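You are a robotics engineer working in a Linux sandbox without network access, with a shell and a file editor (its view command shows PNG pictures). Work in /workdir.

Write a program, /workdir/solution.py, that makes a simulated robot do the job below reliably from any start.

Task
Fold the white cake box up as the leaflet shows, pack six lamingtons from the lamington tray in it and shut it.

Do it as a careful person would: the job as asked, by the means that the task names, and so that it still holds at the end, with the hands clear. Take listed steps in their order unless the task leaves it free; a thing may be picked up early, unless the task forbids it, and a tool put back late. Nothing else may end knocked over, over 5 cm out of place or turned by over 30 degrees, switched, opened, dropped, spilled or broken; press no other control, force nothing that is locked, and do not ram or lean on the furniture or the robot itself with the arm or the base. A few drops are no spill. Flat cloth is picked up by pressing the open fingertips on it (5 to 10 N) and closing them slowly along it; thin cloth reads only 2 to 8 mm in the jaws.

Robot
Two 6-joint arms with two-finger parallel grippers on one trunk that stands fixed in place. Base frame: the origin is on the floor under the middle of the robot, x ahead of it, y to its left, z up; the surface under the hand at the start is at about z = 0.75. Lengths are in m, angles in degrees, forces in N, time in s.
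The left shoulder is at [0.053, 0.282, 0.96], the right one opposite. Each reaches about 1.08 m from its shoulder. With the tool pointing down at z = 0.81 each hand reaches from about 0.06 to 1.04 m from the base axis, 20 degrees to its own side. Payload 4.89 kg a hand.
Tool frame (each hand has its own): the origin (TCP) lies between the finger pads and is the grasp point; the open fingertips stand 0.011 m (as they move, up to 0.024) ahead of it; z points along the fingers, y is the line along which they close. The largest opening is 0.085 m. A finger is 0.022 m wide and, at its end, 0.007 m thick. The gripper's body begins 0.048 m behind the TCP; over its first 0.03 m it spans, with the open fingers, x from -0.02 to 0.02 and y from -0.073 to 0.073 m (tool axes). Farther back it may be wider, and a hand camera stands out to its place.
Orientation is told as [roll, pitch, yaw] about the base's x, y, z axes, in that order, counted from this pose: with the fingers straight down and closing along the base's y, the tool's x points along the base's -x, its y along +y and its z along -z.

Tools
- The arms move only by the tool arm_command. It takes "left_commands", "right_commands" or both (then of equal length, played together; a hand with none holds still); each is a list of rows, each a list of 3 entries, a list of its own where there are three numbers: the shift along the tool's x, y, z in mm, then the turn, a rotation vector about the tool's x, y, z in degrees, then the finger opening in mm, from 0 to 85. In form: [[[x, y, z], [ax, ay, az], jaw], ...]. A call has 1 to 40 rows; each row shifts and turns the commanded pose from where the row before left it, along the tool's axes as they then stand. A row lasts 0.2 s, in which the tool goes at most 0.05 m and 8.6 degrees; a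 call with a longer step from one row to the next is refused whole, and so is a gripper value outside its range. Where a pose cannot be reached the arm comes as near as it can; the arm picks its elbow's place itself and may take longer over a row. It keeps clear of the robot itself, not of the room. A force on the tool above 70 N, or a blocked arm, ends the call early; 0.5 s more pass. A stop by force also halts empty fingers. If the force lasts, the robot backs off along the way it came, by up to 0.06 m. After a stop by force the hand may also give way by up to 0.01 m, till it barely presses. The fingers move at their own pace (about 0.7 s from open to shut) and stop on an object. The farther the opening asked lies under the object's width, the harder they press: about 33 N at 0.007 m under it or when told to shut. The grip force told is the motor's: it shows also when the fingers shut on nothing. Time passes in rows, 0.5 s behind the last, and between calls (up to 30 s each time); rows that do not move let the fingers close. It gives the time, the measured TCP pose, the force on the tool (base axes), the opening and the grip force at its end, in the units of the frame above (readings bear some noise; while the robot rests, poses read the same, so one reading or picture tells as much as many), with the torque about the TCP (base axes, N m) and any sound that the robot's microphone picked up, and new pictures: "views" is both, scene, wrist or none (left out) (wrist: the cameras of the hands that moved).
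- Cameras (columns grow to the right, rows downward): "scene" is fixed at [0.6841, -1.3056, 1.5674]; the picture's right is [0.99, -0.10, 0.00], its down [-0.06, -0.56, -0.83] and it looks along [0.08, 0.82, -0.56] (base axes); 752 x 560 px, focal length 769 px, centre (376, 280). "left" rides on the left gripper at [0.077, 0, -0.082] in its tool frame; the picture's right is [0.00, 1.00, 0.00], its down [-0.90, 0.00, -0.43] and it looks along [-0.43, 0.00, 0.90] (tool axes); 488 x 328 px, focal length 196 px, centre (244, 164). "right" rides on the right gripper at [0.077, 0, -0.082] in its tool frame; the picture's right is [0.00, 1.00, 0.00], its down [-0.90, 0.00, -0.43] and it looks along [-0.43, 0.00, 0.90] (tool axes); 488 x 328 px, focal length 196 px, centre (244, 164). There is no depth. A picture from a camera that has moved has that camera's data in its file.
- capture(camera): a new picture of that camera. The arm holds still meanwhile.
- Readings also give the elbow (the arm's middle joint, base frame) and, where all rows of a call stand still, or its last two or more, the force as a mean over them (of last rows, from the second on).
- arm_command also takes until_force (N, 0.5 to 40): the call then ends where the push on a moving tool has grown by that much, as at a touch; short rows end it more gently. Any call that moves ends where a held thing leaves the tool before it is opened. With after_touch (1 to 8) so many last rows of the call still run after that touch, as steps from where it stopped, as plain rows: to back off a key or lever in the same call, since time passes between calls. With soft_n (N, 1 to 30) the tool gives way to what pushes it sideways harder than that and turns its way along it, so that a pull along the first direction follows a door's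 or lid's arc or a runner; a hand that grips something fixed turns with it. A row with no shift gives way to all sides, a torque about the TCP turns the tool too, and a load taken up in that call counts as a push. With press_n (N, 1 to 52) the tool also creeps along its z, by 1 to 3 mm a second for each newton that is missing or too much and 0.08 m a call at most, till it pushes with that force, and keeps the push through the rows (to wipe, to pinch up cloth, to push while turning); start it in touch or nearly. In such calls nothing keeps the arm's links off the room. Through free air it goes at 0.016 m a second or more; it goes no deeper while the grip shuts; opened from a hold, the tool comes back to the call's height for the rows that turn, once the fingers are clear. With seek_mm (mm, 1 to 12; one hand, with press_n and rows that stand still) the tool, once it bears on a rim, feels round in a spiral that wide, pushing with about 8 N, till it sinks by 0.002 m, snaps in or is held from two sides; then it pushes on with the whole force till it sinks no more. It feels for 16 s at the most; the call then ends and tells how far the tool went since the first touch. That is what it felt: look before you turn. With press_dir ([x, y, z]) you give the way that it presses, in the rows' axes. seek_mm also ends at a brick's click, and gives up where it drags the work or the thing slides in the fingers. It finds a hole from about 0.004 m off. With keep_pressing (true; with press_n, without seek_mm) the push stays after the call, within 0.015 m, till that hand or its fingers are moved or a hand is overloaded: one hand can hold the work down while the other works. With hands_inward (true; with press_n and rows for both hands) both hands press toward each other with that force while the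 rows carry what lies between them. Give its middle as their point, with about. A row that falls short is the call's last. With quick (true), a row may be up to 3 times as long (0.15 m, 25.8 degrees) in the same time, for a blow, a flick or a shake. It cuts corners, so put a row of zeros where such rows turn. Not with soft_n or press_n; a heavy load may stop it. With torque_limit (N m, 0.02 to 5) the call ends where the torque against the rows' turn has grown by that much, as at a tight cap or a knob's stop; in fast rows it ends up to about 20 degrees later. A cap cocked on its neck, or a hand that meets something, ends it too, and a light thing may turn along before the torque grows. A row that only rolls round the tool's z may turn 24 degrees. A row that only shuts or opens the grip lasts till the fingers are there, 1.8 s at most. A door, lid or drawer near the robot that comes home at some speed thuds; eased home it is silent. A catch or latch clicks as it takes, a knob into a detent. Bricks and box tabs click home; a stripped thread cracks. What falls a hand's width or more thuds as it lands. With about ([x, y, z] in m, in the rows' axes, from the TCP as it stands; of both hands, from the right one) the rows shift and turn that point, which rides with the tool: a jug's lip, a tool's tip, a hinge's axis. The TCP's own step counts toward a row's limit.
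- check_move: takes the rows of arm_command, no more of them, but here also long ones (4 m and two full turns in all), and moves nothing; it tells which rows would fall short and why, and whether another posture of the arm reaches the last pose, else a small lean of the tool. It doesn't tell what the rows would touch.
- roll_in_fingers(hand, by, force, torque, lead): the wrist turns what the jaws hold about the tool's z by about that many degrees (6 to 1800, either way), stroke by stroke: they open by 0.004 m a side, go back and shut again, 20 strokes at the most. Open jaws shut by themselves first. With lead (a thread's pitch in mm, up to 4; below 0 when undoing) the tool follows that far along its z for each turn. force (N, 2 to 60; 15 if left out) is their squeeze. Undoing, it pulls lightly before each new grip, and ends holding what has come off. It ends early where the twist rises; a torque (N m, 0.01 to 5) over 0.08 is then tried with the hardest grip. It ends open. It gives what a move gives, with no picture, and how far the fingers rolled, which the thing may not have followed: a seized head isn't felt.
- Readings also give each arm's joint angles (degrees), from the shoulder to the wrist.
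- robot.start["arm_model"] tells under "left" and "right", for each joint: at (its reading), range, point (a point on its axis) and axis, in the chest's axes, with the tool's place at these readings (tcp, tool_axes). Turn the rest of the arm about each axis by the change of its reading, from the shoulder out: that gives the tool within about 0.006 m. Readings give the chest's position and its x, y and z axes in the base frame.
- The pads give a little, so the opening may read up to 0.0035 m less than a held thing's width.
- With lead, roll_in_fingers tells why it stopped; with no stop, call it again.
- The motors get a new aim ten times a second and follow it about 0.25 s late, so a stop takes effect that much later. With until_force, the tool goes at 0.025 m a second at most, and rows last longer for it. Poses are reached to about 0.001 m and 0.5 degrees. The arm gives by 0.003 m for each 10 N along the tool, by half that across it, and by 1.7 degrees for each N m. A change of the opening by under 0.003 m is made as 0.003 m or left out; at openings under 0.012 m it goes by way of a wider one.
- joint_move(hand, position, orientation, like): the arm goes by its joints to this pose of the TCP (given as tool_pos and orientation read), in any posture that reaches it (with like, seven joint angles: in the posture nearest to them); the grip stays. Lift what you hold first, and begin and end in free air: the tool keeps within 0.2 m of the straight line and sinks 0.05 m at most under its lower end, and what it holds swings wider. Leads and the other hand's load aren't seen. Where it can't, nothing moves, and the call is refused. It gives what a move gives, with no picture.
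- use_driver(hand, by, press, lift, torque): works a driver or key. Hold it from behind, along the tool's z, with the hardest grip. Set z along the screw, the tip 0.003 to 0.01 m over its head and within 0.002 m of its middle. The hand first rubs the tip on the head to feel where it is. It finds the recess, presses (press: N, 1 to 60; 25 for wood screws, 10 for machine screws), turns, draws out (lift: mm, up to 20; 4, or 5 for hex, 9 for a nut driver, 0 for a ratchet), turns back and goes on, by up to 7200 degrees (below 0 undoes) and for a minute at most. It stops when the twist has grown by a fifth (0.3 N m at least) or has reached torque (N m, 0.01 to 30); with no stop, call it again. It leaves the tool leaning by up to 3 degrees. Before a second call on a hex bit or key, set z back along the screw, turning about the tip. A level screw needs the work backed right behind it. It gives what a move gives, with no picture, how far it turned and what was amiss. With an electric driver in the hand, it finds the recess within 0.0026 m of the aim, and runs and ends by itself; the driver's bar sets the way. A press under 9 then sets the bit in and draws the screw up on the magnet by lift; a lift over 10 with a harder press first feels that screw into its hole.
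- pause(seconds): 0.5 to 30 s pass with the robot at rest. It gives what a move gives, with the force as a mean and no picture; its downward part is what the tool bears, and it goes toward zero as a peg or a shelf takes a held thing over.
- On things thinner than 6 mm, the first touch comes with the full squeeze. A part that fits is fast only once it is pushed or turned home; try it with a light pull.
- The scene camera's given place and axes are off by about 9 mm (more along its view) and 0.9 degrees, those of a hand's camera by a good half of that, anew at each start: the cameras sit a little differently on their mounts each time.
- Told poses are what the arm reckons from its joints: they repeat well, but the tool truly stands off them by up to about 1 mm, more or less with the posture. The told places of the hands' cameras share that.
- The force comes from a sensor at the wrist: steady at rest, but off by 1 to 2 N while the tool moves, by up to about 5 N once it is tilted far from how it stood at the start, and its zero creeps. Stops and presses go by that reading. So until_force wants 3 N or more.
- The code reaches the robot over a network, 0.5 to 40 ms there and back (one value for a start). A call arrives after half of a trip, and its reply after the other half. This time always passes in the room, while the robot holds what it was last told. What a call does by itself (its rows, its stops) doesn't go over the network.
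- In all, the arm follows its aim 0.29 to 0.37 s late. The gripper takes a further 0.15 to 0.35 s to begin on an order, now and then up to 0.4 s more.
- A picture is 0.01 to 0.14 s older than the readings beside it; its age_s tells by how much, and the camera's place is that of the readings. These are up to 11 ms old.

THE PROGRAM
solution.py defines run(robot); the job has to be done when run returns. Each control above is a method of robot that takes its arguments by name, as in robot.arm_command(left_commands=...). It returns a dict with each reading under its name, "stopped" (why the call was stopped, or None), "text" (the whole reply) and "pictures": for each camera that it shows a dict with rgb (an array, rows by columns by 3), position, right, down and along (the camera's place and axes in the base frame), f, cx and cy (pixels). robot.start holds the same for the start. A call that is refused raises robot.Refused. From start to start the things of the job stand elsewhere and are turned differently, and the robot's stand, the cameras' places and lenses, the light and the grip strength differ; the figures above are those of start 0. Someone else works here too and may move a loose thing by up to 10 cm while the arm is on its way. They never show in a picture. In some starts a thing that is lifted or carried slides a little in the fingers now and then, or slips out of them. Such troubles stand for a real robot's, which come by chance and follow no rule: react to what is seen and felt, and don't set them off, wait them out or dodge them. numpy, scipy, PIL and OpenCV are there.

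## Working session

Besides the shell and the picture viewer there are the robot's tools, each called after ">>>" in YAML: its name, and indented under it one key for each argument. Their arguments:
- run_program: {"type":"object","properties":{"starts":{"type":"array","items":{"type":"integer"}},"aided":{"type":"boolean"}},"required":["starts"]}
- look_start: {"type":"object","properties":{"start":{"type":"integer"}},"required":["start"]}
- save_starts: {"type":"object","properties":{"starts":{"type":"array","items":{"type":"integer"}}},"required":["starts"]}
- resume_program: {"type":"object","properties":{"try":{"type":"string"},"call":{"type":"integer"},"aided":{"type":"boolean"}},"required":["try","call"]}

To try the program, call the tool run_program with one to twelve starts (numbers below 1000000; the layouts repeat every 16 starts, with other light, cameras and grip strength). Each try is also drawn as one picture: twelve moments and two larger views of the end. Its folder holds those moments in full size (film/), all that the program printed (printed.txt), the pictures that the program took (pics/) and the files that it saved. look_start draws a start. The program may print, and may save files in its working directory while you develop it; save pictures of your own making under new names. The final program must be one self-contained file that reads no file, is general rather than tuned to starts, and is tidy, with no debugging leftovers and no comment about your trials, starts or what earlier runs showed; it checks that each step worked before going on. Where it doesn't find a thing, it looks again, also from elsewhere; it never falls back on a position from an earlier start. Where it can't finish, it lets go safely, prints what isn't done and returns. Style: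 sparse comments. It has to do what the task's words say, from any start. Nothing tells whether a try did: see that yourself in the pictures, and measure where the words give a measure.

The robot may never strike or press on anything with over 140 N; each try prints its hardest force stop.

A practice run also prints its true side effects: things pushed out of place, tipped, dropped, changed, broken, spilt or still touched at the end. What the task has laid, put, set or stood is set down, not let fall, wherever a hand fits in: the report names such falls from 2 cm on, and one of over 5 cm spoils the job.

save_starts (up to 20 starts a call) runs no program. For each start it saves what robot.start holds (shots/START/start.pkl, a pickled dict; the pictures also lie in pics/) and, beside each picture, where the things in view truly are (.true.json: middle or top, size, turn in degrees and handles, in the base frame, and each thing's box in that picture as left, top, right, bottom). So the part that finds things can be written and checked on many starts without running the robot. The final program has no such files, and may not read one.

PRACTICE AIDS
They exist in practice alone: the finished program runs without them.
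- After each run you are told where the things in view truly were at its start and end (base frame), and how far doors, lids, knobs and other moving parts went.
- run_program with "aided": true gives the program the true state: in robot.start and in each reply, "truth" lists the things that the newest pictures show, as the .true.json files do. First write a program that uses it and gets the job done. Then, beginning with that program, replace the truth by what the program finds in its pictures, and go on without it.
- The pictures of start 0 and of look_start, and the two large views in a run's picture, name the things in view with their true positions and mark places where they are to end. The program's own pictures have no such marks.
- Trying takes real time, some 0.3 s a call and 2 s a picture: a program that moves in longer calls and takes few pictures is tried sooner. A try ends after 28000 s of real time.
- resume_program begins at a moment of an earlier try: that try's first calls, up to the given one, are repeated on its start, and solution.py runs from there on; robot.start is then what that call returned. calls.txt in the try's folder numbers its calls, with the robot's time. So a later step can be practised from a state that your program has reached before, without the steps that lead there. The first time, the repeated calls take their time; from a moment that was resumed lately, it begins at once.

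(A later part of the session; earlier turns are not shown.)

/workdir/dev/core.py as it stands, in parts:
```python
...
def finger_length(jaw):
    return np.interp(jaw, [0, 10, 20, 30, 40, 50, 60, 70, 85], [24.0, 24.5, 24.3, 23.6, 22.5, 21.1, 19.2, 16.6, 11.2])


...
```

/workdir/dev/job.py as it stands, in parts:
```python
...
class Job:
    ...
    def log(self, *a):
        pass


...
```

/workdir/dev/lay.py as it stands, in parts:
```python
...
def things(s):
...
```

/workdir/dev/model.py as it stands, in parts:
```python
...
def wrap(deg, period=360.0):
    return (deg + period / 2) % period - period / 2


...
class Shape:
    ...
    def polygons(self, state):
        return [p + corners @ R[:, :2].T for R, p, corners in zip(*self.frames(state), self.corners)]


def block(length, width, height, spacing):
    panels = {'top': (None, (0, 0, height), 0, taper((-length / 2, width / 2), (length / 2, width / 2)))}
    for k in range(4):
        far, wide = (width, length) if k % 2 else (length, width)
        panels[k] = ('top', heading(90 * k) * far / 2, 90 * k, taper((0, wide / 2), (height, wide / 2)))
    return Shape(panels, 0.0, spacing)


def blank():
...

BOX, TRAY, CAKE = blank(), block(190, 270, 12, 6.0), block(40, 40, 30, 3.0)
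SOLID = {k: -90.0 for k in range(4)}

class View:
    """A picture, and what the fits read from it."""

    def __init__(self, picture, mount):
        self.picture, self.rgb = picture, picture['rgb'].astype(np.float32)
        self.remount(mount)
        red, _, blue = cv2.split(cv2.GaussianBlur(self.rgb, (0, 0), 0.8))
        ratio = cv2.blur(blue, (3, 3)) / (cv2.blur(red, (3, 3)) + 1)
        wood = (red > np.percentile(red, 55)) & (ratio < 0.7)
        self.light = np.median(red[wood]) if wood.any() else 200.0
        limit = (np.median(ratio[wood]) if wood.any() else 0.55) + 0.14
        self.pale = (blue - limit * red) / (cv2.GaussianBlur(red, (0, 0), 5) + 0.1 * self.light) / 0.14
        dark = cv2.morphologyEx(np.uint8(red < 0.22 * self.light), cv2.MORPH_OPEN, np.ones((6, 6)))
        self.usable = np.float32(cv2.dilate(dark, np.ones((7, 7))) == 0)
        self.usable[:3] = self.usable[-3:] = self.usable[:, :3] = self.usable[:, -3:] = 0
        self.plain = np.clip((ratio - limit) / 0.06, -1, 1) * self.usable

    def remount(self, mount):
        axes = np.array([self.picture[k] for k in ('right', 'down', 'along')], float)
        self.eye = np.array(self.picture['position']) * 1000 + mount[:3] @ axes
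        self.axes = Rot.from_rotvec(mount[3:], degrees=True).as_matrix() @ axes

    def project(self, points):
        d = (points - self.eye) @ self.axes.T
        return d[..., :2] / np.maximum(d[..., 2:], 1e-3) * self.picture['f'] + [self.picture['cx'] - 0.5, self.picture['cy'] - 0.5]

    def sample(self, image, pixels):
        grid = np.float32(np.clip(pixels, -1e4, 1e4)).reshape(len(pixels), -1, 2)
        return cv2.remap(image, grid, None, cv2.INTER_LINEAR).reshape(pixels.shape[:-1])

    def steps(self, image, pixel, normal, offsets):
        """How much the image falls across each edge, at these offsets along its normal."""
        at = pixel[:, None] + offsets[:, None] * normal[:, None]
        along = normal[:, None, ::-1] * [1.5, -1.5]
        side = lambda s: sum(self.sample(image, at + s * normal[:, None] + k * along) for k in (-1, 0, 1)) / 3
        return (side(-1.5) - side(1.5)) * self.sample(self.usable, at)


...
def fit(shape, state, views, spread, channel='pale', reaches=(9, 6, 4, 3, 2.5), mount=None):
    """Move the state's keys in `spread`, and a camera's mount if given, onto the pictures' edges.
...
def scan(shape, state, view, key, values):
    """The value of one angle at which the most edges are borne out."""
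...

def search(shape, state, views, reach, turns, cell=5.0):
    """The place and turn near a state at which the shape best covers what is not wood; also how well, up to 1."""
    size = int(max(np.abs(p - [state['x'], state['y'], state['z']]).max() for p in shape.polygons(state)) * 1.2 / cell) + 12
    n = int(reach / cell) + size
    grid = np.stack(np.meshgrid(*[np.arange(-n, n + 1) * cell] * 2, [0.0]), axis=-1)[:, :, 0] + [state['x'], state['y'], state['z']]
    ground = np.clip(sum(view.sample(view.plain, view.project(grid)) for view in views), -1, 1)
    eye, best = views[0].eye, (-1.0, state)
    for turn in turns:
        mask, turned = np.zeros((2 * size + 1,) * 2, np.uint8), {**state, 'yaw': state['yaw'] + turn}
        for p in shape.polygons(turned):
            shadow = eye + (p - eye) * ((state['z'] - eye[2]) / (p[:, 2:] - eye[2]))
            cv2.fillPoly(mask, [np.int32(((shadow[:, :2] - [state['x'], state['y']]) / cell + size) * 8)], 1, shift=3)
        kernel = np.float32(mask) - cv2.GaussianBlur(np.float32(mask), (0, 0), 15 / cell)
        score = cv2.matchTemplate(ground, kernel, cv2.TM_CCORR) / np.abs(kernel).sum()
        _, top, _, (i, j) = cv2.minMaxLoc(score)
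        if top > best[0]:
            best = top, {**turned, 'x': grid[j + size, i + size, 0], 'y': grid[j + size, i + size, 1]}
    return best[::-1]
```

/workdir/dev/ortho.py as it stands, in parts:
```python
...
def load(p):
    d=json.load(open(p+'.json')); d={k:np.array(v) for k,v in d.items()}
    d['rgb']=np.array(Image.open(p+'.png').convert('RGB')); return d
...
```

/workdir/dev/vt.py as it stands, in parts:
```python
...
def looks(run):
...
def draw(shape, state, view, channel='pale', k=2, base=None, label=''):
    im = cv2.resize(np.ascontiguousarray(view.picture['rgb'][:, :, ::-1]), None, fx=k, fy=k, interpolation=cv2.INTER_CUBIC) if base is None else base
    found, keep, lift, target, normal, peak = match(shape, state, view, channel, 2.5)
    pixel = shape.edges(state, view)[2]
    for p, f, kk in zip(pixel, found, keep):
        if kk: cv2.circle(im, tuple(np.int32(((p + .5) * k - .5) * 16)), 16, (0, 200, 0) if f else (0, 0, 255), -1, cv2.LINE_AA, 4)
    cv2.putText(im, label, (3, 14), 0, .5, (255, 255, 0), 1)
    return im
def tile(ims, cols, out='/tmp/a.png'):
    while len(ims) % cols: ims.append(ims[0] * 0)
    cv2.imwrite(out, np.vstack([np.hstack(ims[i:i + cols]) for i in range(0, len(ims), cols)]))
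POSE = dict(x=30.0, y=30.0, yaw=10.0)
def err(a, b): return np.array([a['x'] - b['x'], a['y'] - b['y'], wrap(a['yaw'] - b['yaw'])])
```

View /tmp/a.png

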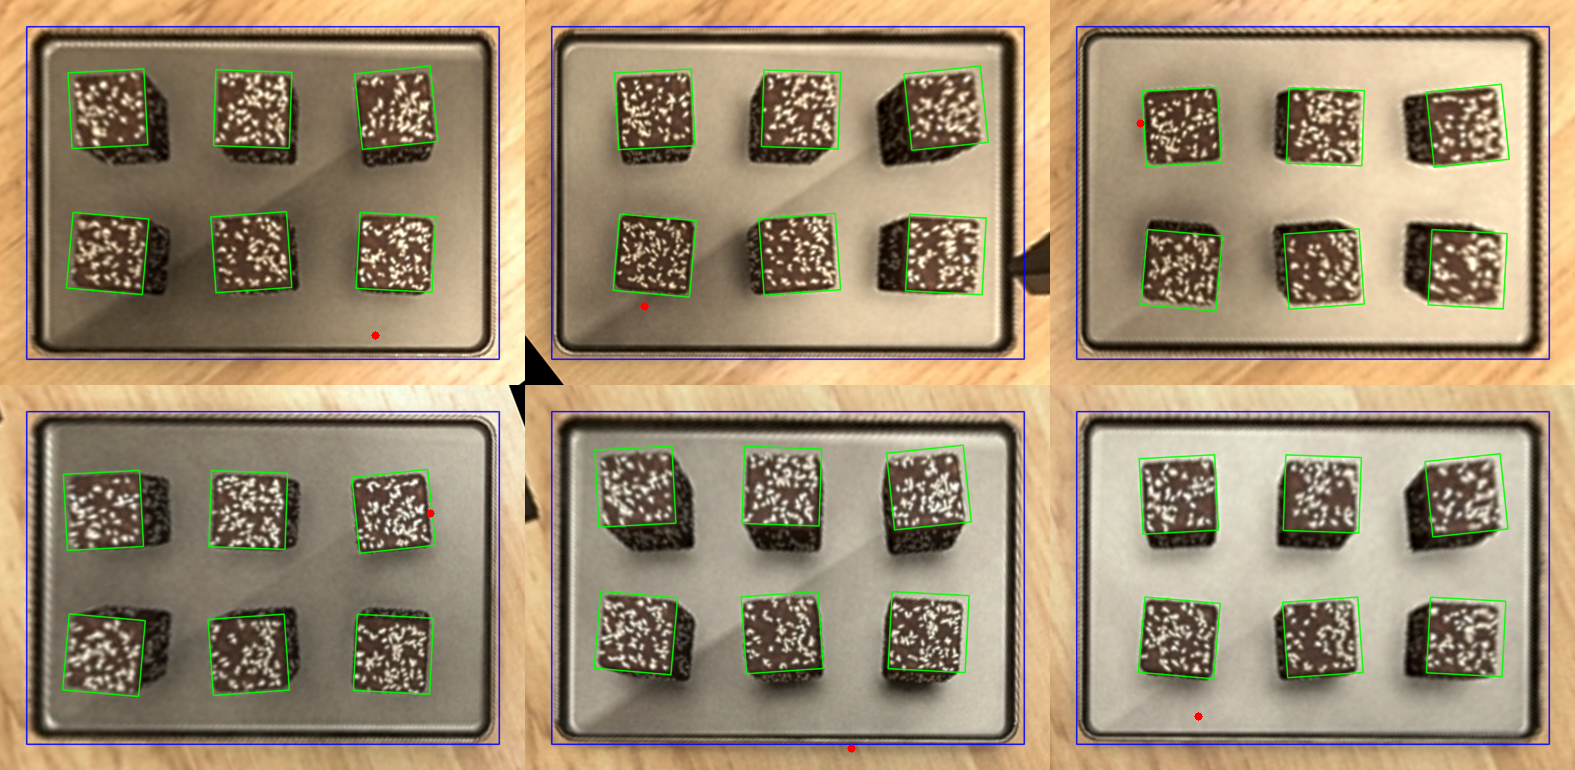

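```bash
cd /workdir; cat > dev/t4.py <<'EOF'
exec(open('/workdir/dev/vt.py').read())
M = pickle.load(open('/workdir/dev/mounts.pkl', 'rb'))
S = [('side', s) for s in (-1, 1)]; W = [('wing', s) for s in (-1, 1)]
E = lambda e: [('ear', s, e) for s in (-1, 1)]
SCAN = {'sides': S, 'back ears': E(-1), 'ears': E(1), 'front raised': ['front'], 'wings': W, 'flap': ['flap'], 'back up': ['back'], 'packed': ['back'], 'shut': ['lid'], 'shut side': ['lid'], 'end': ['lid']}
FREE = {'sides': S, 'back ears': S, 'held front': S, 'ears': S, 'before front': S, 'front raised': S, 'pinched': S + ['front'], 'back up': ['lid'], 'shut': ['back'], 'shut side': ['back'], 'end': ['back']}
rng = np.random.default_rng(0); ims = []
for run in sys.argv[1].split(','):
    for d in looks(run):
        if d['tag'] in ('first', 'tcal', 'room', 'tray', 'hover', 'carried', 'back') or 'cal' in d['tag']: continue
        T = dict(d['state']); t = time.time()
        if d['tag'] in ('back up', 'packed'): T['back'] = 30.0
        v = View(d['pic'], M[run, d['hand']])
        s = dict(T); s['x'] += rng.normal(0, 3); s['y'] += rng.normal(0, 3); s['yaw'] += rng.normal(0, 1)
        keys = SCAN.get(d['tag'], []); free = FREE.get(d['tag'], [])
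        for k in free: s[k] += rng.normal(0, 3)
        for k in keys: s[k] += rng.normal(0, 5)
        s, _, share = fit(BOX, s, [v], {**POSE, **{k: 6.0 for k in keys + free}})
        for k in keys: s[k] = scan(BOX, s, v, k, np.arange(0, 115, 2.0))
        s, _, share = fit(BOX, s, [v], {**POSE, **{k: 6.0 for k in keys + free}}, reaches=(4, 3, 2.5))
        print(run[4:], d['id'], f"{d['tag']:13s}", err(s, T), f'{share:.2f}', ' '.join(f"{k if isinstance(k, str) else k[0] + str(k[1])}={s[k]:.0f}/{T[k]:.0f}" for k in keys + free), f'{time.time() - t:.1f}s')
        if len(sys.argv) > 2 and d['tag'] in sys.argv[2:]: ims.append(draw(BOX, s, v, k=1.6, label=d['tag']))
if ims: tile(ims, 2)
EOF
python3 dev/t4.py 042_start0,042_start6,042_start3
```

```text
start0 11 dragged       [-1.2 -2.1  0.6] 0.86  0.1s
start0 12 dragged       [-0.6 -1.4  0.6] 0.86  0.1s
start0 13 dragged       [-1.1 -0.7  0.3] 0.84  0.1s
start0 14 dragged       [-1.2 -1.4  0.4] 0.85  0.1s
start0 19 held          [-1.3 -0.7  0.3] 0.84  0.1s
start0 20 sides         [-1.1 -0.6  0.7] 0.82 side-1=81/79 side1=79/79 side-1=81/79 side1=79/79 0.4s
start0 21 back ears     [-1.  -0.7  0.7] 0.86 ear-1=88/88 ear1=87/86 side-1=72/69 side1=71/71 0.4s
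start0 22 held front    [-0.6 -0.2  0.8] 0.82 side-1=71/69 side1=72/71 0.1s
start0 23 ears          [-0.2 -0.5  0.7] 0.84 ear-1=81/83 ear1=81/81 side-1=73/71 side1=71/71 0.4s
start0 24 before front  [ 0.2  1.6 -0.1] 0.70 side-1=74/71 side1=72/71 0.1s
start0 25 front raised  [-1.   2.3  0.1] 0.76 front=40/-1 side-1=75/71 side1=72/71 0.2s
start0 26 pinched       [-0.8  2.  -0.4] 0.75 side-1=91/90 side1=72/71 front=39/40 0.1s
start0 27 rolled        [-0.8  1.6 -0.4] 0.58  0.1s
start0 28 shifted       [-1.3 -1.4  0.3] 0.72  0.1s
start0 29 lid held      [-2.2 -1.4  0.5] 0.86  0.1s
start0 30 wings         [-2.6 -0.2  0.3] 0.79 wing-1=98/95 wing1=86/95 0.4s
start0 31 flap          [-2.4 -1.4  0.2] 0.68 flap=61/59 0.2s
start0 32 braced        [-0.7 -0.7 -0.2] 0.58  0.1s
start0 33 back up       [ 1.5  1.  -0.4] 0.72 back=23/30 lid=1/-1 0.2s
start0 52 packed        [ 1.9  0.8 -0.4] 0.70 back=24/30 0.2s
start0 53 shut          [2.4 0.5 0.8] 0.60 lid=90/89 back=90/90 0.2s
start0 54 shut side     [-1.1  2.8  0.4] 0.57 lid=91/89 back=89/90 0.2s
start0 56 end           [-1.4 -1.5  0.2] 0.62 lid=80/90 back=98/88 0.2s
start6 11 dragged       [-1.1 -0.4  0.2] 0.99  0.1s
start6 12 dragged       [ 0.  -0.7  0.9] 0.94  0.1s
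start6 13 dragged       [-0.4  0.4  0.7] 0.94  0.1s
start6 18 held          [-0.9 -0.   0.6] 0.95  0.1s
start6 19 sides         [-1.  -0.3  1. ] 0.81 side-1=81/79 side1=78/78 side-1=81/79 side1=78/78 0.4s
start6 20 back ears     [-1.7 -0.   0.4] 0.89 ear-1=88/87 ear1=92/89 side-1=73/71 side1=70/70 0.4s
start6 21 held front    [-0.5  0.9  0.6] 0.81 side-1=72/71 side1=70/70 0.1s
start6 22 ears          [-0.1  0.6  0.6] 0.85 ear-1=80/81 ear1=80/81 side-1=71/71 side1=71/71 0.4s
start6 23 before front  [-0.2  1.2  0. ] 0.80 side-1=72/71 side1=72/71 0.1s
start6 24 front raised  [-0.8  0.7  0.2] 0.83 front=38/-1 side-1=72/71 side1=72/71 0.2s
start6 25 pinched       [ 0.   1.1 -0.3] 0.81 side-1=91/90 side1=72/71 front=36/38 0.1s
start6 26 rolled        [-0.3  1.4 -0.4] 0.58  0.1s
start6 27 shifted       [-3.  -0.4  0.9] 0.85  0.1s
start6 28 lid held      [-3.5 -0.7  0.9] 0.88  0.1s
start6 29 wings         [-2.6  0.   0.7] 0.93 wing-1=98/95 wing1=87/95 0.4s
start6 30 flap          [-2.   0.4  0.8] 0.88 flap=60/59 0.2s
start6 31 braced        [-1.1  1.2  0.6] 0.81  0.1s
start6 32 back up       [ 1.3  1.1 -0.1] 0.82 back=24/30 lid=2/-1 0.2s
start6 51 packed        [ 1.5  0.3 -0.2] 0.78 back=25/30 0.2s
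start6 52 shut          [ 3.3 -3.3  0.5] 0.61 lid=77/88 back=93/90 0.2s
start6 53 shut side     [-1.4  2.3  0.8] 0.73 lid=88/88 back=91/90 0.2s
start6 55 end           [-0.9  2.1  0.1] 0.77 lid=80/89 back=98/88 0.3s
start3 11 dragged       [ 0.5 -1.2  0.7] 0.90  0.1s
start3 12 dragged       [ 0.7 -0.8 -0. ] 0.90  0.1s
start3 13 dragged       [ 0.  -0.6  0. ] 0.90  0.1s
start3 14 dragged       [ 0.2 -0.7  0.4] 0.90  0.1s
start3 19 held          [ 0.3 -0.8  0.4] 0.88  0.1s
start3 20 sides         [-0.2 -0.5  0.6] 0.85 side-1=80/79 side1=80/79 side-1=80/79 side1=80/79 0.4s
start3 21 back ears     [ 0.2 -0.2  0.6] 0.85 ear-1=87/0 ear1=89/87 side-1=73/70 side1=70/70 0.4s
start3 22 held front    [ 0.8  0.  -0.3] 0.79 side-1=71/70 side1=71/70 0.1s
start3 23 ears          [0.8 0.1 0.7] 0.86 ear-1=81/82 ear1=80/80 side-1=72/70 side1=71/71 0.4s
start3 24 before front  [-0.1  1.1 -0.9] 0.77 side-1=72/71 side1=72/71 0.1s
start3 25 front raised  [-4.2  1.1  0.3] 0.67 front=38/-1 side-1=66/71 side1=77/71 0.3s
start3 26 pinched       [-0.2  0.2 -0.4] 0.81 side-1=91/90 side1=72/71 front=36/38 0.1s
start3 27 rolled        [-0.6  0.7 -0. ] 0.60  0.1s
start3 28 shifted       [-1.2 -0.5  0.3] 0.74  0.1s
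start3 29 lid held      [-1.2 -0.6  0.4] 0.87  0.1s
start3 30 wings         [-0.8 -0.2  0.2] 0.79 wing-1=98/95 wing1=86/96 0.4s
start3 31 flap          [-0.8 -0.1  0.2] 0.68 flap=60/59 0.2s
start3 32 braced        [-1.2 -0.3  0.1] 0.57  0.1s
start3 33 back up       [ 2.6  0.3 -0.7] 0.82 back=22/30 lid=3/-1 0.2s
start3 52 packed        [ 3.   0.4 -0.6] 0.82 back=25/30 0.2s
start3 53 shut          [ 6.2 -1.8  0.6] 0.68 lid=77/89 back=93/90 0.2s
start3 54 shut side     [0.5 2.  0.2] 0.67 lid=80/89 back=90/90 0.2s
start3 55 end           [-1.5 -1.6  0.1] 0.70 lid=85/89 back=93/90 0.2s
```

```bash
cd /workdir
python3 dev/t4.py 042_start3 'front raised' rolled braced 'back up' shut 'shut side' >/dev/null
```

```text
(no output)
```

View /tmp/a.png

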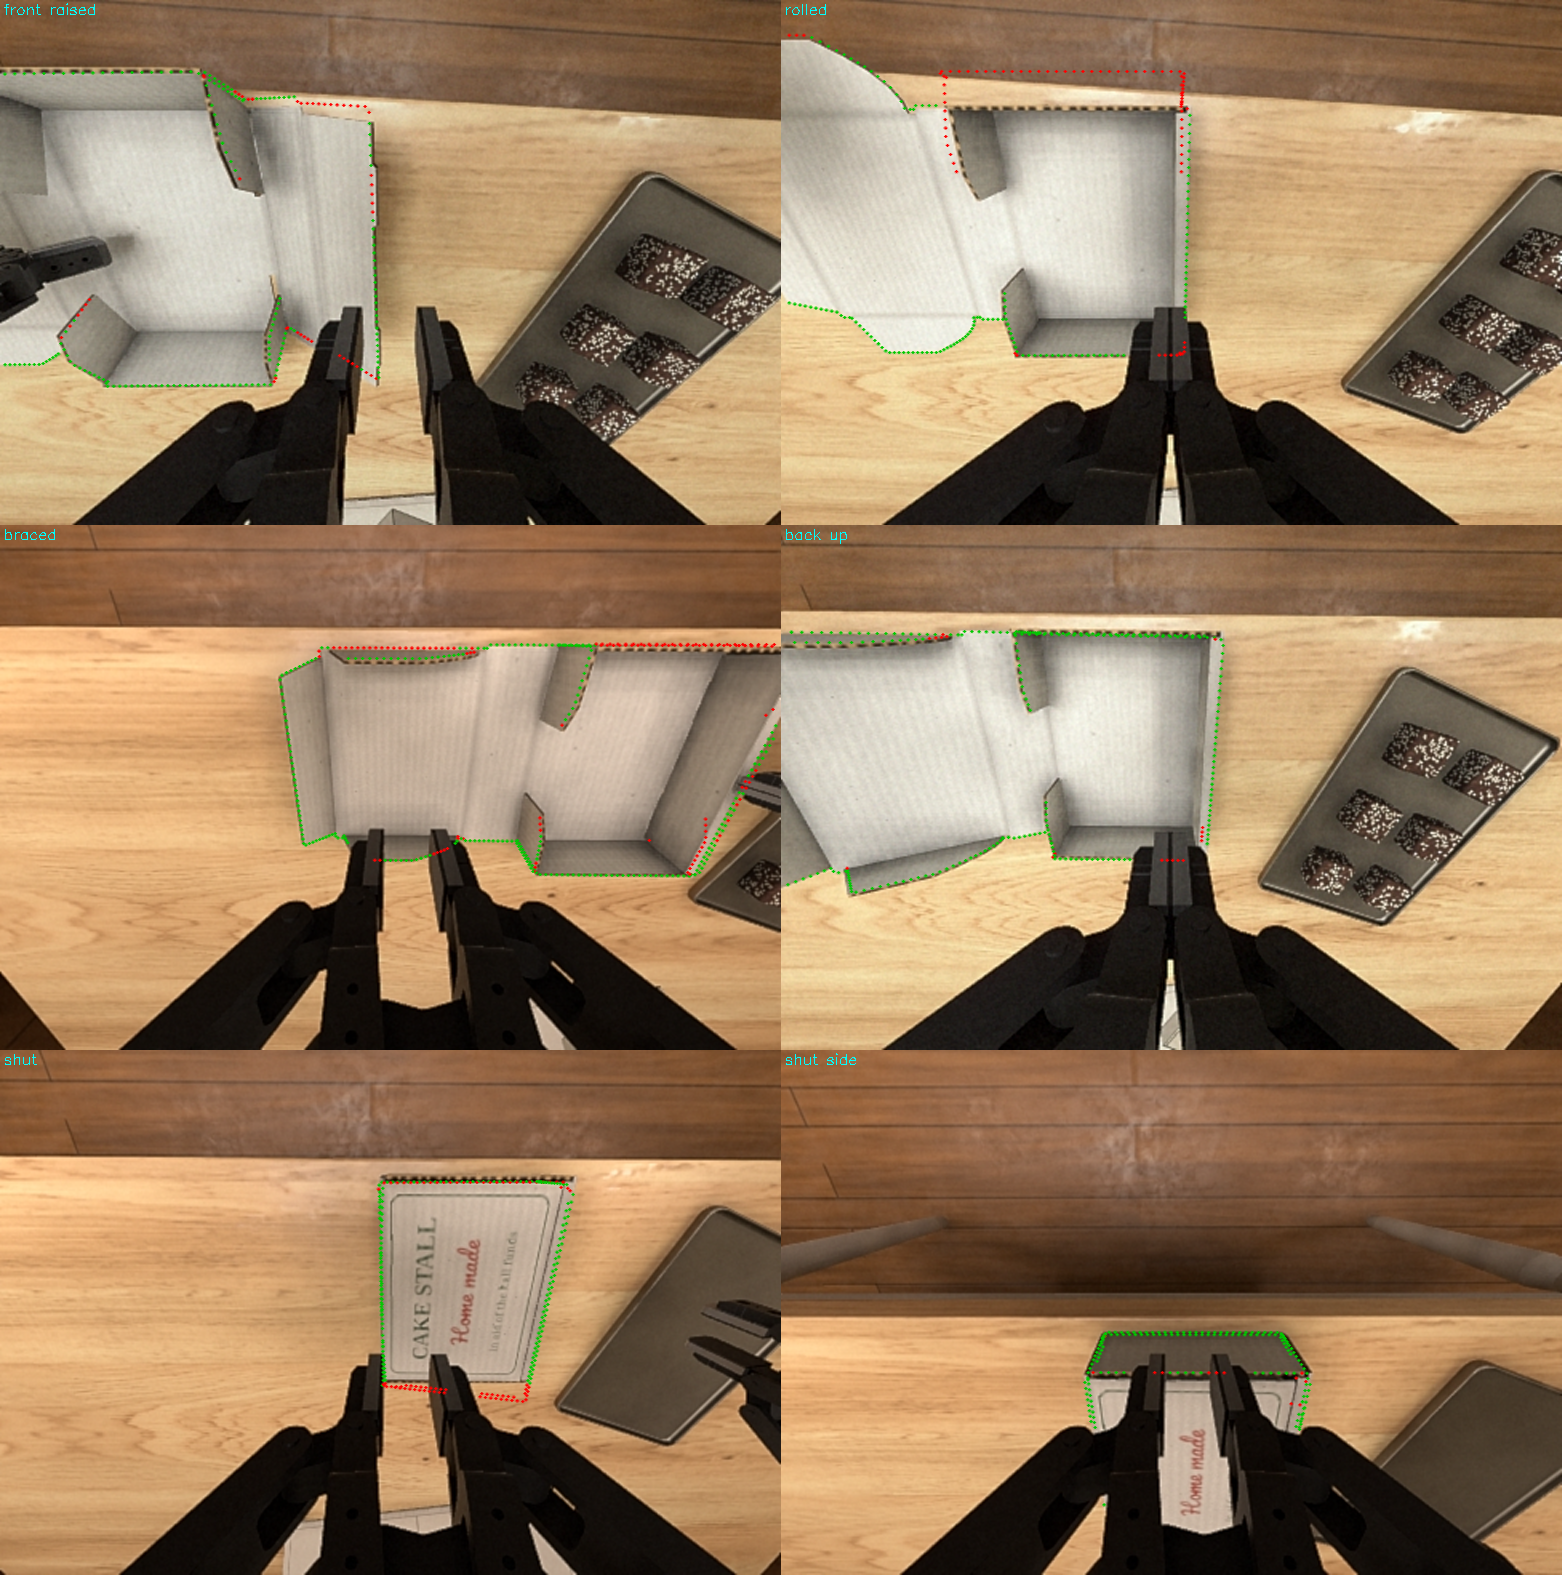

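```bash
cd /workdir; cat >> dev/vt.py <<'EOF'
def shots():
    sys.path.insert(0, '/workdir/dev')
    from lay import things
    for n in range(16):
        T, C = things(n); st = pickle.load(open(f'/workdir/shots/{n}/start.pkl', 'rb'))
        b, t = T['white cake box'], T.get('lamington tray')
        yield n, st['pictures'], dict(x=b['centre'][0] * 1000, y=b['centre'][1] * 1000, z=750.0, yaw=(b['yaw'] - 90) % 360), t and dict(x=t['centre'][0] * 1000, y=t['centre'][1] * 1000, z=750.0, yaw=t['yaw']) | SOLID, [dict(x=c['centre'][0] * 1000, y=c['centre'][1] * 1000, z=754.0, yaw=c['yaw']) | SOLID for c in C]
EOF
cat > dev/t5.py <<'EOF'
exec(open('/workdir/dev/vt.py').read())
ims = []
for n, P, b, t, C in shots():
    c = np.mean([[c['x'], c['y'], 784] for c in C], 0)
    v = View(P['left'], np.zeros(6)); x, y = np.int32(v.project(c))
    im = cv2.getRectSubPix(np.ascontiguousarray(P['left']['rgb'][:, :, ::-1]), (128, 110), (float(x), float(y)))
    ims.append(cv2.resize(im, None, fx=2, fy=2, interpolation=cv2.INTER_CUBIC))
for run, i in (('042_start0', 1), ('042_start0', 12)):
    d = looks(run)[i - 1]; c = np.mean([[c['x'], c['y'], 784] for c in d['cakes']], 0)
    v = View(d['pic'], np.zeros(6)); x, y = np.int32(v.project(c))
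    ims.append(cv2.resize(cv2.getRectSubPix(np.ascontiguousarray(d['pic']['rgb'][:, :, ::-1]), (128, 110), (float(min(x, 420)), float(y))), None, fx=2, fy=2, interpolation=cv2.INTER_CUBIC))
tile(ims, 6)
EOF
python3 dev/t5.py
```

```text
(no output)
```

View /tmp/a.png

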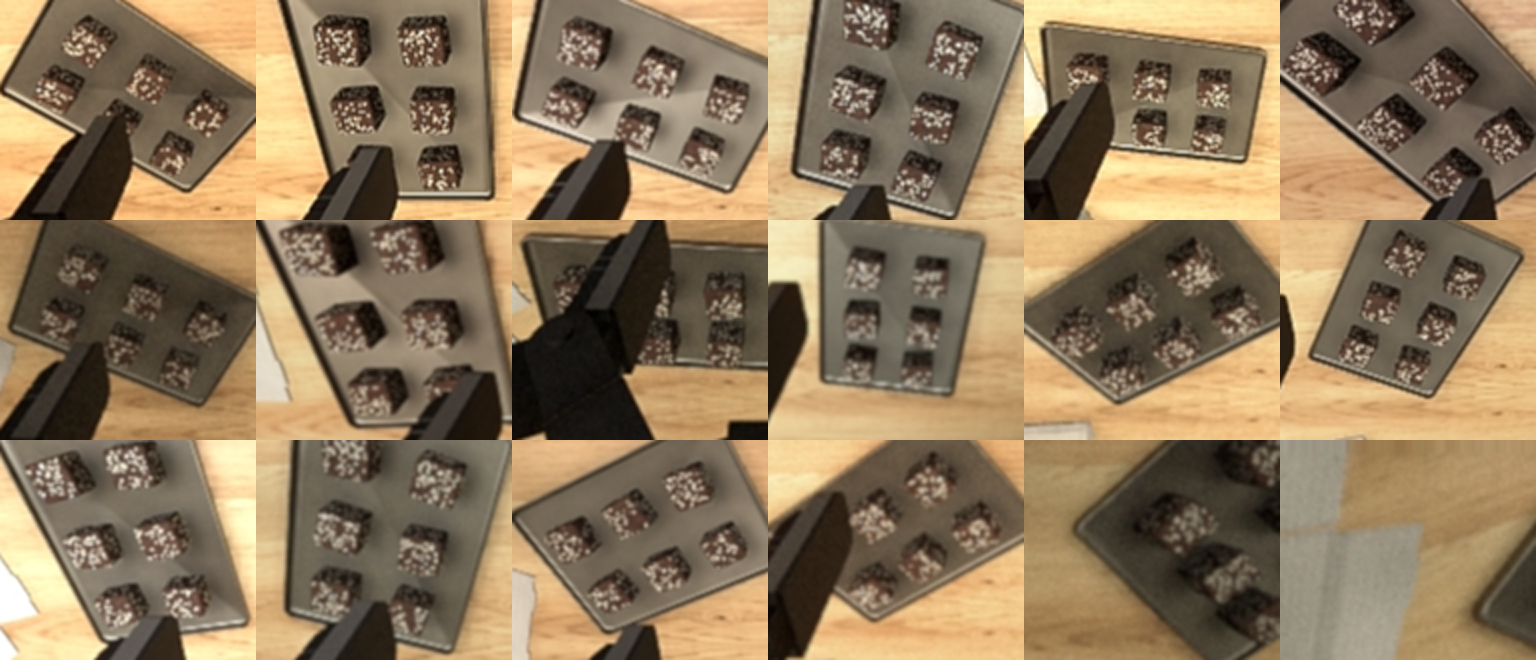

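```bash
cd /workdir; cat > dev/t6.py <<'EOF'
exec(open('/workdir/dev/vt.py').read())
def spoil(pic, blur, gain, noise, seed=0):
    im = pic['rgb'].astype(np.float32)
    if blur: im = cv2.GaussianBlur(im, (0, 0), blur)
    im = im * gain + np.random.default_rng(seed).normal(0, noise, im.shape)
    return {**pic, 'rgb': np.uint8(np.clip(im, 0, 255))}
def feats(v):
    r, g, b = cv2.split(cv2.GaussianBlur(v.rgb, (0, 0), 0.7))
    shade = np.log(g + 0.15 * v.light)
    dx, dy = cv2.Sobel(shade, -1, 1, 0) / 8, cv2.Sobel(shade, -1, 0, 1) / 8
    a, bb, c = (cv2.GaussianBlur(t, (0, 0), 2.5) for t in (dx * dx, dx * dy, dy * dy))
    speck = np.sqrt(np.maximum((a + c) / 2 - np.sqrt((a - c) ** 2 / 4 + bb * bb), 0))
    base = cv2.morphologyEx(2 * g - r, cv2.MORPH_OPEN, np.ones((7, 7))) / v.light
    return speck, base
rows = []
L6, L0 = looks('042_start6'), looks('042_start0')
for pic in (L6[32]['pic'], spoil(L6[32]['pic'], 1.2, 0.9, 3), L6[33]['pic'], spoil(L6[33]['pic'], 1.2, .9, 3), L0[51]['pic']):
    v = View(pic, np.zeros(6)); s, b = feats(v)
    col = lambda m: cv2.applyColorMap(np.uint8(np.clip(m, 0, 1) * 255), cv2.COLORMAP_JET)
    rows += [np.ascontiguousarray(pic['rgb'][:, :, ::-1]), col(s / 0.08), col(b / 0.5)]
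tile([r[:290] for r in rows], 3)
EOF
python3 dev/t6.py
```

```text
(no output)
```

View /tmp/a.png

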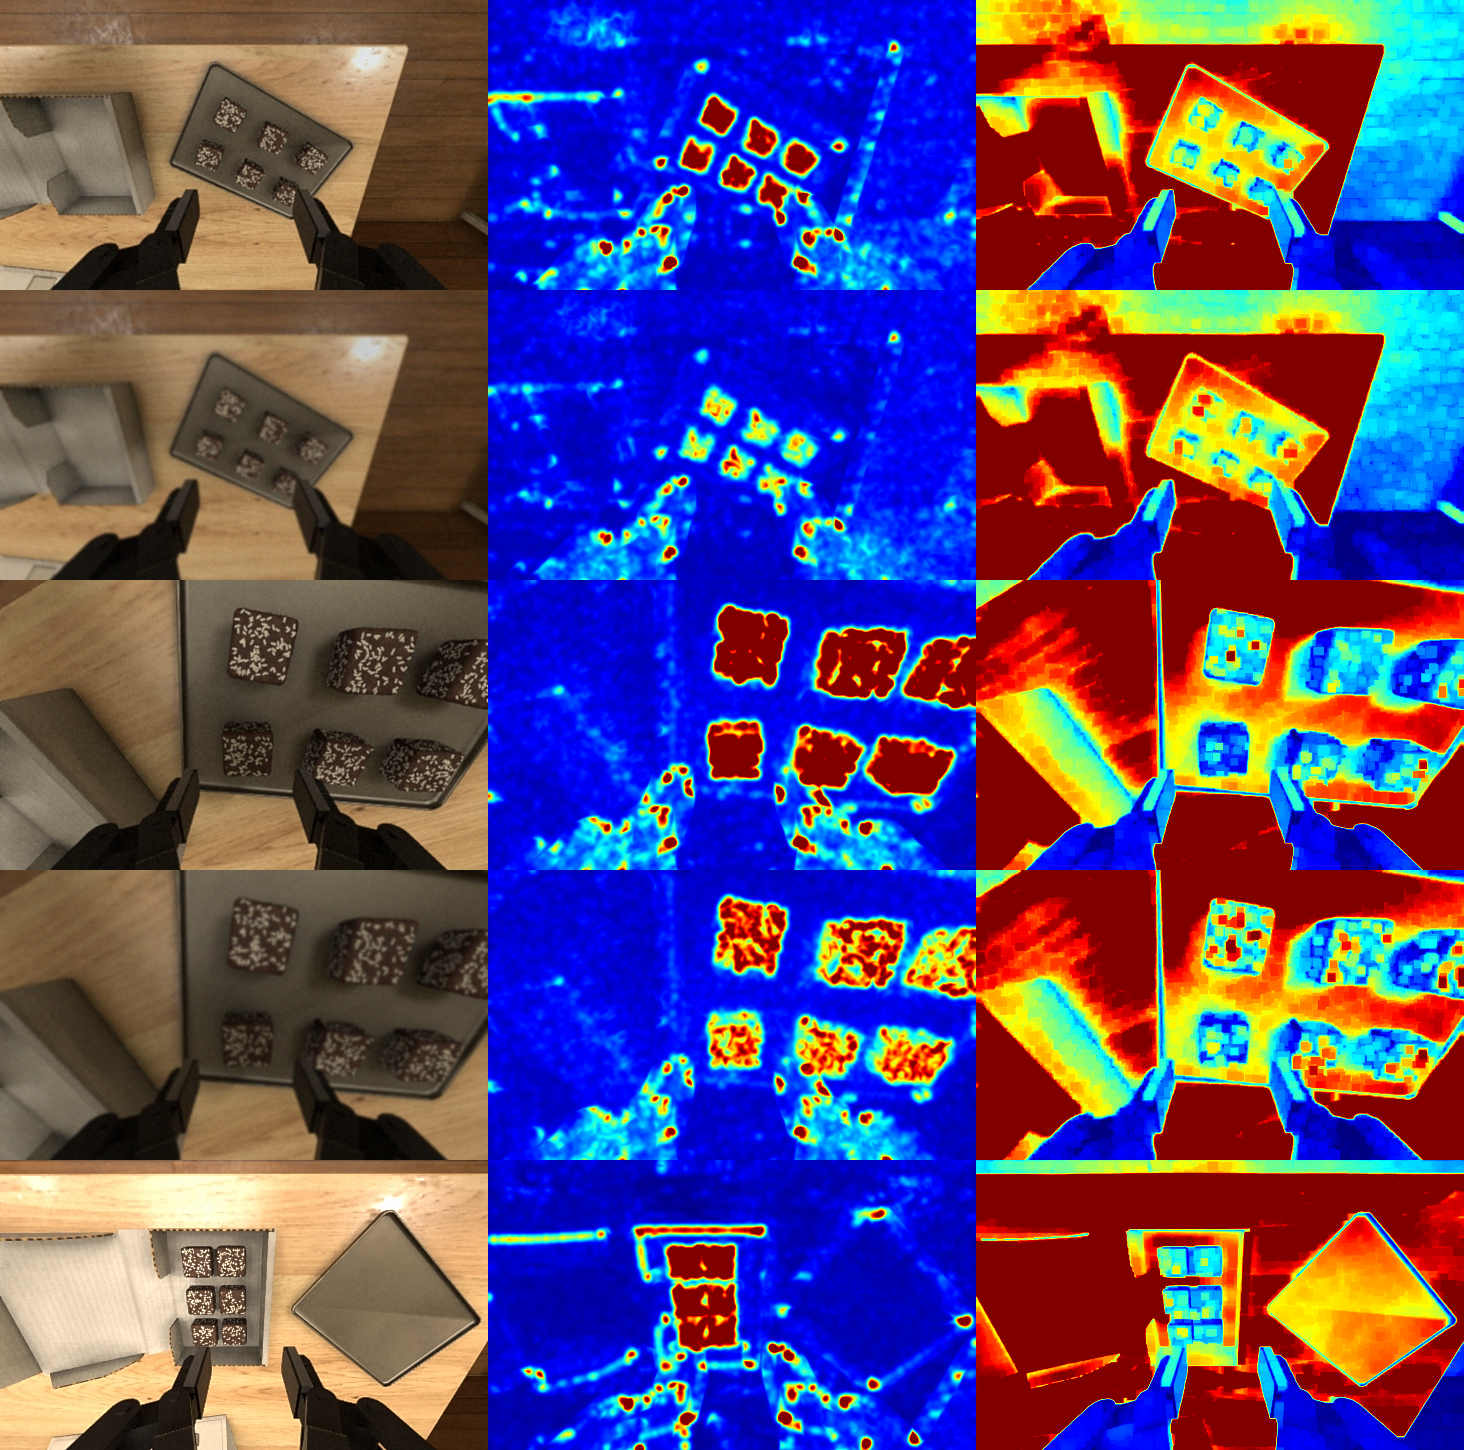

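```bash
cd /workdir; python3 - <<'EOF'
s=open('dev/model.py').read()
old=s[s.index("class View:"):s.index("    def remount(")]
new='''class View:
    """A picture with the maps that the fits read: `pale` and `plain` tell card from wood, `crumb` cake from the rest."""

    def __init__(self, picture, mount, hand=()):
        self.picture = picture
        self.remount(mount)
        red, green, blue = cv2.split(cv2.GaussianBlur(picture['rgb'].astype(np.float32), (0, 0), 0.8))
        ratio = cv2.blur(blue, (3, 3)) / (cv2.blur(red, (3, 3)) + 1)
        wood = (red > np.percentile(red, 55)) & (ratio < 0.7)
        light, limit = (np.median(red[wood]), np.median(ratio[wood]) + 0.14) if wood.any() else (200.0, 0.69)
        self.pale = np.float32((blue - limit * red) / (cv2.GaussianBlur(red, (0, 0), 5) + 0.1 * light) / 0.14)
        clear = np.zeros_like(red)
        clear[3:-3, 3:-3] = 1
        for part in hand:
            self.blot(clear, part)
        dark = cv2.morphologyEx(np.uint8(red < 0.2 * light), cv2.MORPH_OPEN, np.ones((6, 6)))
        self.usable = clear * (cv2.dilate(dark, np.ones((7, 7))) == 0)
        self.plain = np.float32(np.clip((ratio - limit) / 0.06, -1, 1) * self.usable)
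        dx, dy = np.gradient(np.log(green + 0.15 * light))
        xx, xy, yy = (cv2.GaussianBlur(t, (0, 0), 2.2) for t in (dx * dx, dx * dy, dy * dy))
        speckle = np.sqrt(np.maximum((xx + yy) / 2 - np.hypot((xx - yy) / 2, xy), 0)) * clear
        speckle *= cv2.erode(2 * green - red, np.ones((9, 9))) < 0.5 * light
        level = np.clip(0.35 * np.percentile(speckle, 99.5), 0.02, 0.04)
        self.crumb = np.float32(np.clip((speckle / level - 1) * 2.5, -1, 1) * clear)

    def blot(self, image, points):
        hull = cv2.convexHull(np.int32(np.clip(self.project(points), -5000, 5000)))
        cv2.fillConvexPoly(image, hull, 0)

'''
s=s.replace(old,new)
old=s[s.index("def search("):]
new='''def ground(views, channel, centre, reach, cell):
    """A map seen from straight above on the level plane through a point, and its cells' places."""
    steps = np.arange(-reach, reach + 1) * cell
    grid = np.stack(np.meshgrid(steps, steps, [0.0]), axis=-1)[:, :, 0] + centre
    return np.clip(sum(view.sample(getattr(view, channel), view.project(grid)) for view in views), -1, 1), grid


def search(shape, state, views, reach, turns, channel='plain', cell=5.0, height=0.0):
    """The place and turn near a state at which the shape best covers a map; also how well, up to 1."""
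    eye, centre = views[0].eye, np.array([state['x'], state['y'], state['z'] + height])

    def shadows(yaw):
        cast = [eye + (p - eye) * ((centre[2] - eye[2]) / (p[:, 2:] - eye[2])) for p in shape.polygons({**state, 'yaw': yaw})]
        return [(p - centre)[:, :2] / cell for p in cast]

    size = int(max(np.linalg.norm(p, axis=1).max() for p in shadows(state['yaw']))) + 10
    image, grid = ground(views, channel, centre, int(reach / cell) + size, cell)
    best = state, -1.0
    for yaw in state['yaw'] + turns:
        mask = np.zeros((2 * size + 1,) * 2, np.float32)
        for p in shadows(yaw):
            cv2.fillPoly(mask, [np.int32((p + size) * 8)], 1, shift=3)
        kernel = mask - cv2.GaussianBlur(mask, (0, 0), 3.5)
        _, top, _, (i, j) = cv2.minMaxLoc(cv2.matchTemplate(image, kernel / np.abs(kernel).sum(), cv2.TM_CCORR))
        if top > best[1]:
            best = {**state, 'x': grid[j + size, i + size, 0], 'y': grid[j + size, i + size, 1], 'yaw': yaw}, top
    return best


def cover(view, cake):
    """How speckled the top of a cake would be, from -1 to 1."""
    return ground([view], 'crumb', [cake['x'], cake['y'], cake['z'] + 30], 6, 2.5)[0].mean()


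def find_cakes(view, foot, known=()):
    """The cakes in a picture, apart from known ones."""
    crumb, cakes = view.crumb.copy(), []
    forget = lambda cake: view.blot(view.crumb, np.vstack(ROOMY.polygons(cake)))
    for cake in known:
        forget(cake)
    for _ in range(12):
        image, grid = ground([view], 'crumb', [*view.eye[:2], foot + 30], 120, 3.0)
        _, top, _, (i, j) = cv2.minMaxLoc(cv2.blur(image, (13, 13)))
        if top < 0.35:
            break
        guess = dict(x=grid[j, i, 0], y=grid[j, i, 1], z=foot, yaw=0.0) | SOLID
        cake, score = search(CAKE, guess, [view], 15, np.arange(0, 90, 5.0), 'crumb', 1.5, 30)
        if score > 0.15 and cover(view, cake) > 0.4:
            cakes.append(cake | {'score': score})
            forget(cake)
        view.blot(view.crumb, CAKE.polygons(guess)[0])
    view.crumb = crumb
    return cakes


def fingers(p, R, jaw):
    """Rough solids around a hand's fingers and knuckles."""
    tip, y = finger_length(jaw), jaw / 2
    parts = [[(14, y - 3, tip + 3), (14, y + 11, tip + 3), (16, y - 3, -20), (16, y + 20, -20)],
             [(22, y - 5, -18), (22, y + 42, -18), (22, y - 16, -55), (22, y + 48, -55)]]
    return [p + np.array([(a * x, b * w, z) for x, w, z in part for a in (-1, 1)]) @ R.T for part in parts for b in (-1, 1)]


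'''
s=s.replace(old,new)
s=s.replace("BOX, TRAY, CAKE = blank(), block(190, 270, 12, 6.0), block(40, 40, 30, 3.0)","BOX, TRAY, CAKE, ROOMY = blank(), block(183, 263, 10, 6.0), block(40, 40, 30, 10.0), block(47, 47, 30, 10.0)")
open('dev/model.py','w').write(s)
EOF
cat >> dev/vt.py <<'EOF'
def spoil(pic, blur, gain, noise, seed=0):
    im = pic['rgb'].astype(np.float32)
    if blur: im = cv2.GaussianBlur(im, (0, 0), blur)
    im = im * gain + np.random.default_rng(seed).normal(0, noise, im.shape)
    return {**pic, 'rgb': np.uint8(np.clip(im, 0, 255))}
def view_of(d, m, bad=None):
    return View(spoil(d['pic'], *bad) if bad else d['pic'], m, fingers(*d['tool'], d['jaw']))
EOF
cat > dev/t7.py <<'EOF'
exec(open('/workdir/dev/vt.py').read())
M = pickle.load(open('/workdir/dev/mounts.pkl', 'rb'))
ims = []
for bad in (None, (1.1, 0.8, 3)):
  for run in ('042_start0', '042_start6', '042_start3'):
    E = {}
    for d in looks(run):
        if d['tag'] not in ('tray', 'hover', 'packed'): continue
        v = view_of(d, M[run, 'left'], bad); t = time.time()
        C = find_cakes(v, 754.0)
        for c in C:
            tr = min(d['cakes'], key=lambda q: np.hypot(q['x'] - c['x'], q['y'] - c['y']))
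            e = err(c, tr); e[2] = wrap(e[2], 90); tag = d['tag']
            if tag == 'hover' and np.hypot(tr['x'] - d['tool'][0][0], tr['y'] - d['tool'][0][1]) < 10: tag = 'target'; e[:2] = (np.r_[e[:2], 0] @ d['tool'][1])[:2]
            if tag == 'tray' and tr['y'] < 0: tag = 'inbox'
            E.setdefault(tag, []).append(np.r_[e, c['score'] * 10])
        if d['id'] in (34, 35, 52) and run[-1] == '0':
            im = np.ascontiguousarray(v.picture['rgb'][:, :, ::-1])
            for c in C: cv2.polylines(im, [np.int32(v.project(CAKE.polygons(c)[0]) * 8)], True, (0, 255, 0), 1, cv2.LINE_AA, 3)
            ims += [im, cv2.cvtColor(np.uint8(v.crumb * 127 + 127), cv2.COLOR_GRAY2BGR)]
    for k, e in E.items():
        e = np.array(e); print(bad, run, k, len(e), 'mean', e.mean(0), 'max', np.abs(e).max(0)[:3], 'minscore', e[:, 3].min().round(1))
tile([ims[i] for i in (0, 2, 4, 1, 3, 5, 6, 8, 10, 7, 9, 11)], 3)
EOF
cat > dev/t8.py <<'EOF'
exec(open('/workdir/dev/vt.py').read())
for n, P, b, tr, C in shots():
    V = [View(P[c], np.zeros(6)) for c in ('scene', 'right', 'left')]; t = time.time()
    s, sc = search(BOX, dict(x=750, y=0, z=750, yaw=0), V, 450, np.arange(0, 360, 4.0)); t1 = time.time() - t
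    o = f'{n} box {err(s, b)} {sc:.2f} {t1:.1f}s'
    q, sc = search(TRAY, dict(x=750, y=0, z=750, yaw=0) | SOLID, V, 450, np.arange(0, 180, 4.0))
    c = np.mean([[c['x'], c['y']] for c in C], 0)
    print(o, 'tray', np.array([q['x'], q['y']]) - c, wrap(q['yaw'] - tr['yaw'], 180) if tr else None, f'{sc:.2f}')
EOF
python3 dev/t7.py; python3 dev/t8.py
```

```text
None 042_start0 tray 15 mean [-0.1 -0.8  0.1  5.8] max [2.7 3.  7. ] minscore 4.5
None 042_start0 hover 12 mean [-0.8 -1.1  0.2  6. ] max [3.9 3.8 5. ] minscore 3.9
None 042_start0 target 6 mean [0.7 0.5 0.2 7.2] max [1.  1.3 4. ] minscore 6.8
None 042_start0 inbox 15 mean [-0.   2.7 -3.7  4.2] max [ 2.2 13.6 25. ] minscore 2.2
None 042_start0 packed 6 mean [0.6 0.2 0.  4.4] max [2.  1.6 0. ] minscore 3.1
None 042_start6 tray 21 mean [ 0.3 -0.8  1.6  5.7] max [2.9 3.7 5. ] minscore 3.9
None 042_start6 hover 12 mean [-0.6 -2.1  1.5  5.9] max [4.7 9.2 8. ] minscore 2.8
None 042_start6 target 6 mean [0.1 0.4 0.8 7.3] max [0.7 0.6 3. ] minscore 7.1
None 042_start6 inbox 14 mean [ 0.9 -0.7 -0.7  4.3] max [ 4.4 11.6  5. ] minscore 2.6
None 042_start6 packed 6 mean [1.4 0.3 1.7 4.3] max [2.2 2.  5. ] minscore 2.8
None 042_start3 tray 21 mean [ 0.5  0.  -3.5  5.8] max [ 2.3  3.1 10. ] minscore 4.5
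None 042_start3 target 6 mean [-0.4  1.1 -1.2  7.4] max [1.1 1.7 6. ] minscore 7.0
None 042_start3 hover 10 mean [ 0.7 -0.6 -1.2  5.9] max [7.9 2.2 7. ] minscore 3.1
None 042_start3 inbox 15 mean [ 0.4 -1.  -2.3  4.2] max [ 3.3 21.1 25. ] minscore 1.9
None 042_start3 packed 6 mean [1.9 1.  0.  4.5] max [2.8 3.5 0. ] minscore 3.6
(1.1, 0.8, 3) 042_start0 tray 16 mean [-0.7 -1.3  0.6  5.1] max [4.7 3.  5. ] minscore 3.4
(1.1, 0.8, 3) 042_start0 hover 11 mean [-0.7 -1.3 -0.9  5.4] max [ 2.9  4.  10. ] minscore 3.6
(1.1, 0.8, 3) 042_start0 target 6 mean [ 0.3  0.8 -1.5  6.3] max [2.1 1.1 5. ] minscore 5.6
(1.1, 0.8, 3) 042_start0 inbox 15 mean [ 2.4  0.4 -2.   3.2] max [21.1 15.2 30. ] minscore 2.0
(1.1, 0.8, 3) 042_start0 packed 6 mean [1.1 1.4 0.  3.9] max [2.  3.1 0. ] minscore 2.5
(1.1, 0.8, 3) 042_start6 tray 21 mean [ 0.1 -1.   1.3  4.9] max [4.4 5.2 8. ] minscore 3.2
(1.1, 0.8, 3) 042_start6 hover 12 mean [-0.8 -2.   0.7  5.3] max [4.7 9.2 8. ] minscore 2.8
(1.1, 0.8, 3) 042_start6 target 6 mean [0.4 0.3 0.8 6.8] max [1.3 0.6 7. ] minscore 6.4
(1.1, 0.8, 3) 042_start6 inbox 15 mean [ 1.5  0.6 -3.7  3.1] max [ 6.3 11.4 40. ] minscore 1.6
(1.1, 0.8, 3) 042_start6 packed 6 mean [1.4 1.3 2.5 3.4] max [ 3.7  3.5 10. ] minscore 2.4
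(1.1, 0.8, 3) 042_start3 tray 21 mean [-0.2  0.2 -4.2  5.2] max [ 2.7  3.1 14. ] minscore 4.0
(1.1, 0.8, 3) 042_start3 target 6 mean [ 0.1  1.1 -0.3  6.6] max [1.1 1.6 6. ] minscore 5.9
(1.1, 0.8, 3) 042_start3 hover 10 mean [ 1.  -0.6  0.3  5.2] max [4.9 3.7 9. ] minscore 3.0
(1.1, 0.8, 3) 042_start3 inbox 14 mean [ 1.4 -0.5 -2.1  3.7] max [ 4.8 21.1 30. ] minscore 1.9
(1.1, 0.8, 3) 042_start3 packed 6 mean [-1.4 -0.2  4.2  3.6] max [13.7  5.5 25. ] minscore 1.9
0 box [7. 0. 2.] 0.63 0.1s tray [  71.5 -362.5] None 0.30
1 box [ 3. -3. -1.] 0.56 0.1s tray [ 373.  -317.3] None 0.42
2 box [-1. -3.  1.] 0.76 0.1s tray [ 364.2 -247. ] None 0.38
3 box [-8. -4. -2.] 0.60 0.1s tray [ -25.5 -289.7] -49.0 0.34
4 box [-4. -2.  0.] 0.64 0.1s tray [-104.  -289.3] None 0.32
5 box [  4. -11.   2.] 0.68 0.1s tray [-3.  -3.7] -4.0 0.59
6 box [2. 4. 2.] 0.66 0.1s tray [ 450.5 -171.3] None 0.42
7 box [ 6. -3.  0.] 0.53 0.1s tray [ 362.5 -336. ] None 0.32
8 box [-2.  4.  2.] 0.47 0.1s tray [ -66. -339.] 32.0 0.27
9 box [ -9. -23.  -2.] 0.58 0.1s tray [ 3.  -6.2] None 0.42
10 box [ 0. -6. -1.] 0.56 0.1s tray [ 312.2 -211. ] -25.0 0.33
11 box [ 8.  2. -1.] 0.75 0.1s tray [ 427.2 -324. ] None 0.39
12 box [-2. -6.  1.] 0.50 0.1s tray [ 395.5 -391.8] 88.0 0.37
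13 box [-2.  9. -1.] 0.49 0.1s tray [2.5 6. ] 0.0 0.40
14 box [ -5. -12.   3.] 0.54 0.1s tray [ 382.5 -403.5] -32.0 0.37
15 box [-5. -3.  0.] 0.80 0.1s tray [ 385.5 -385.2] -24.0 0.38
```

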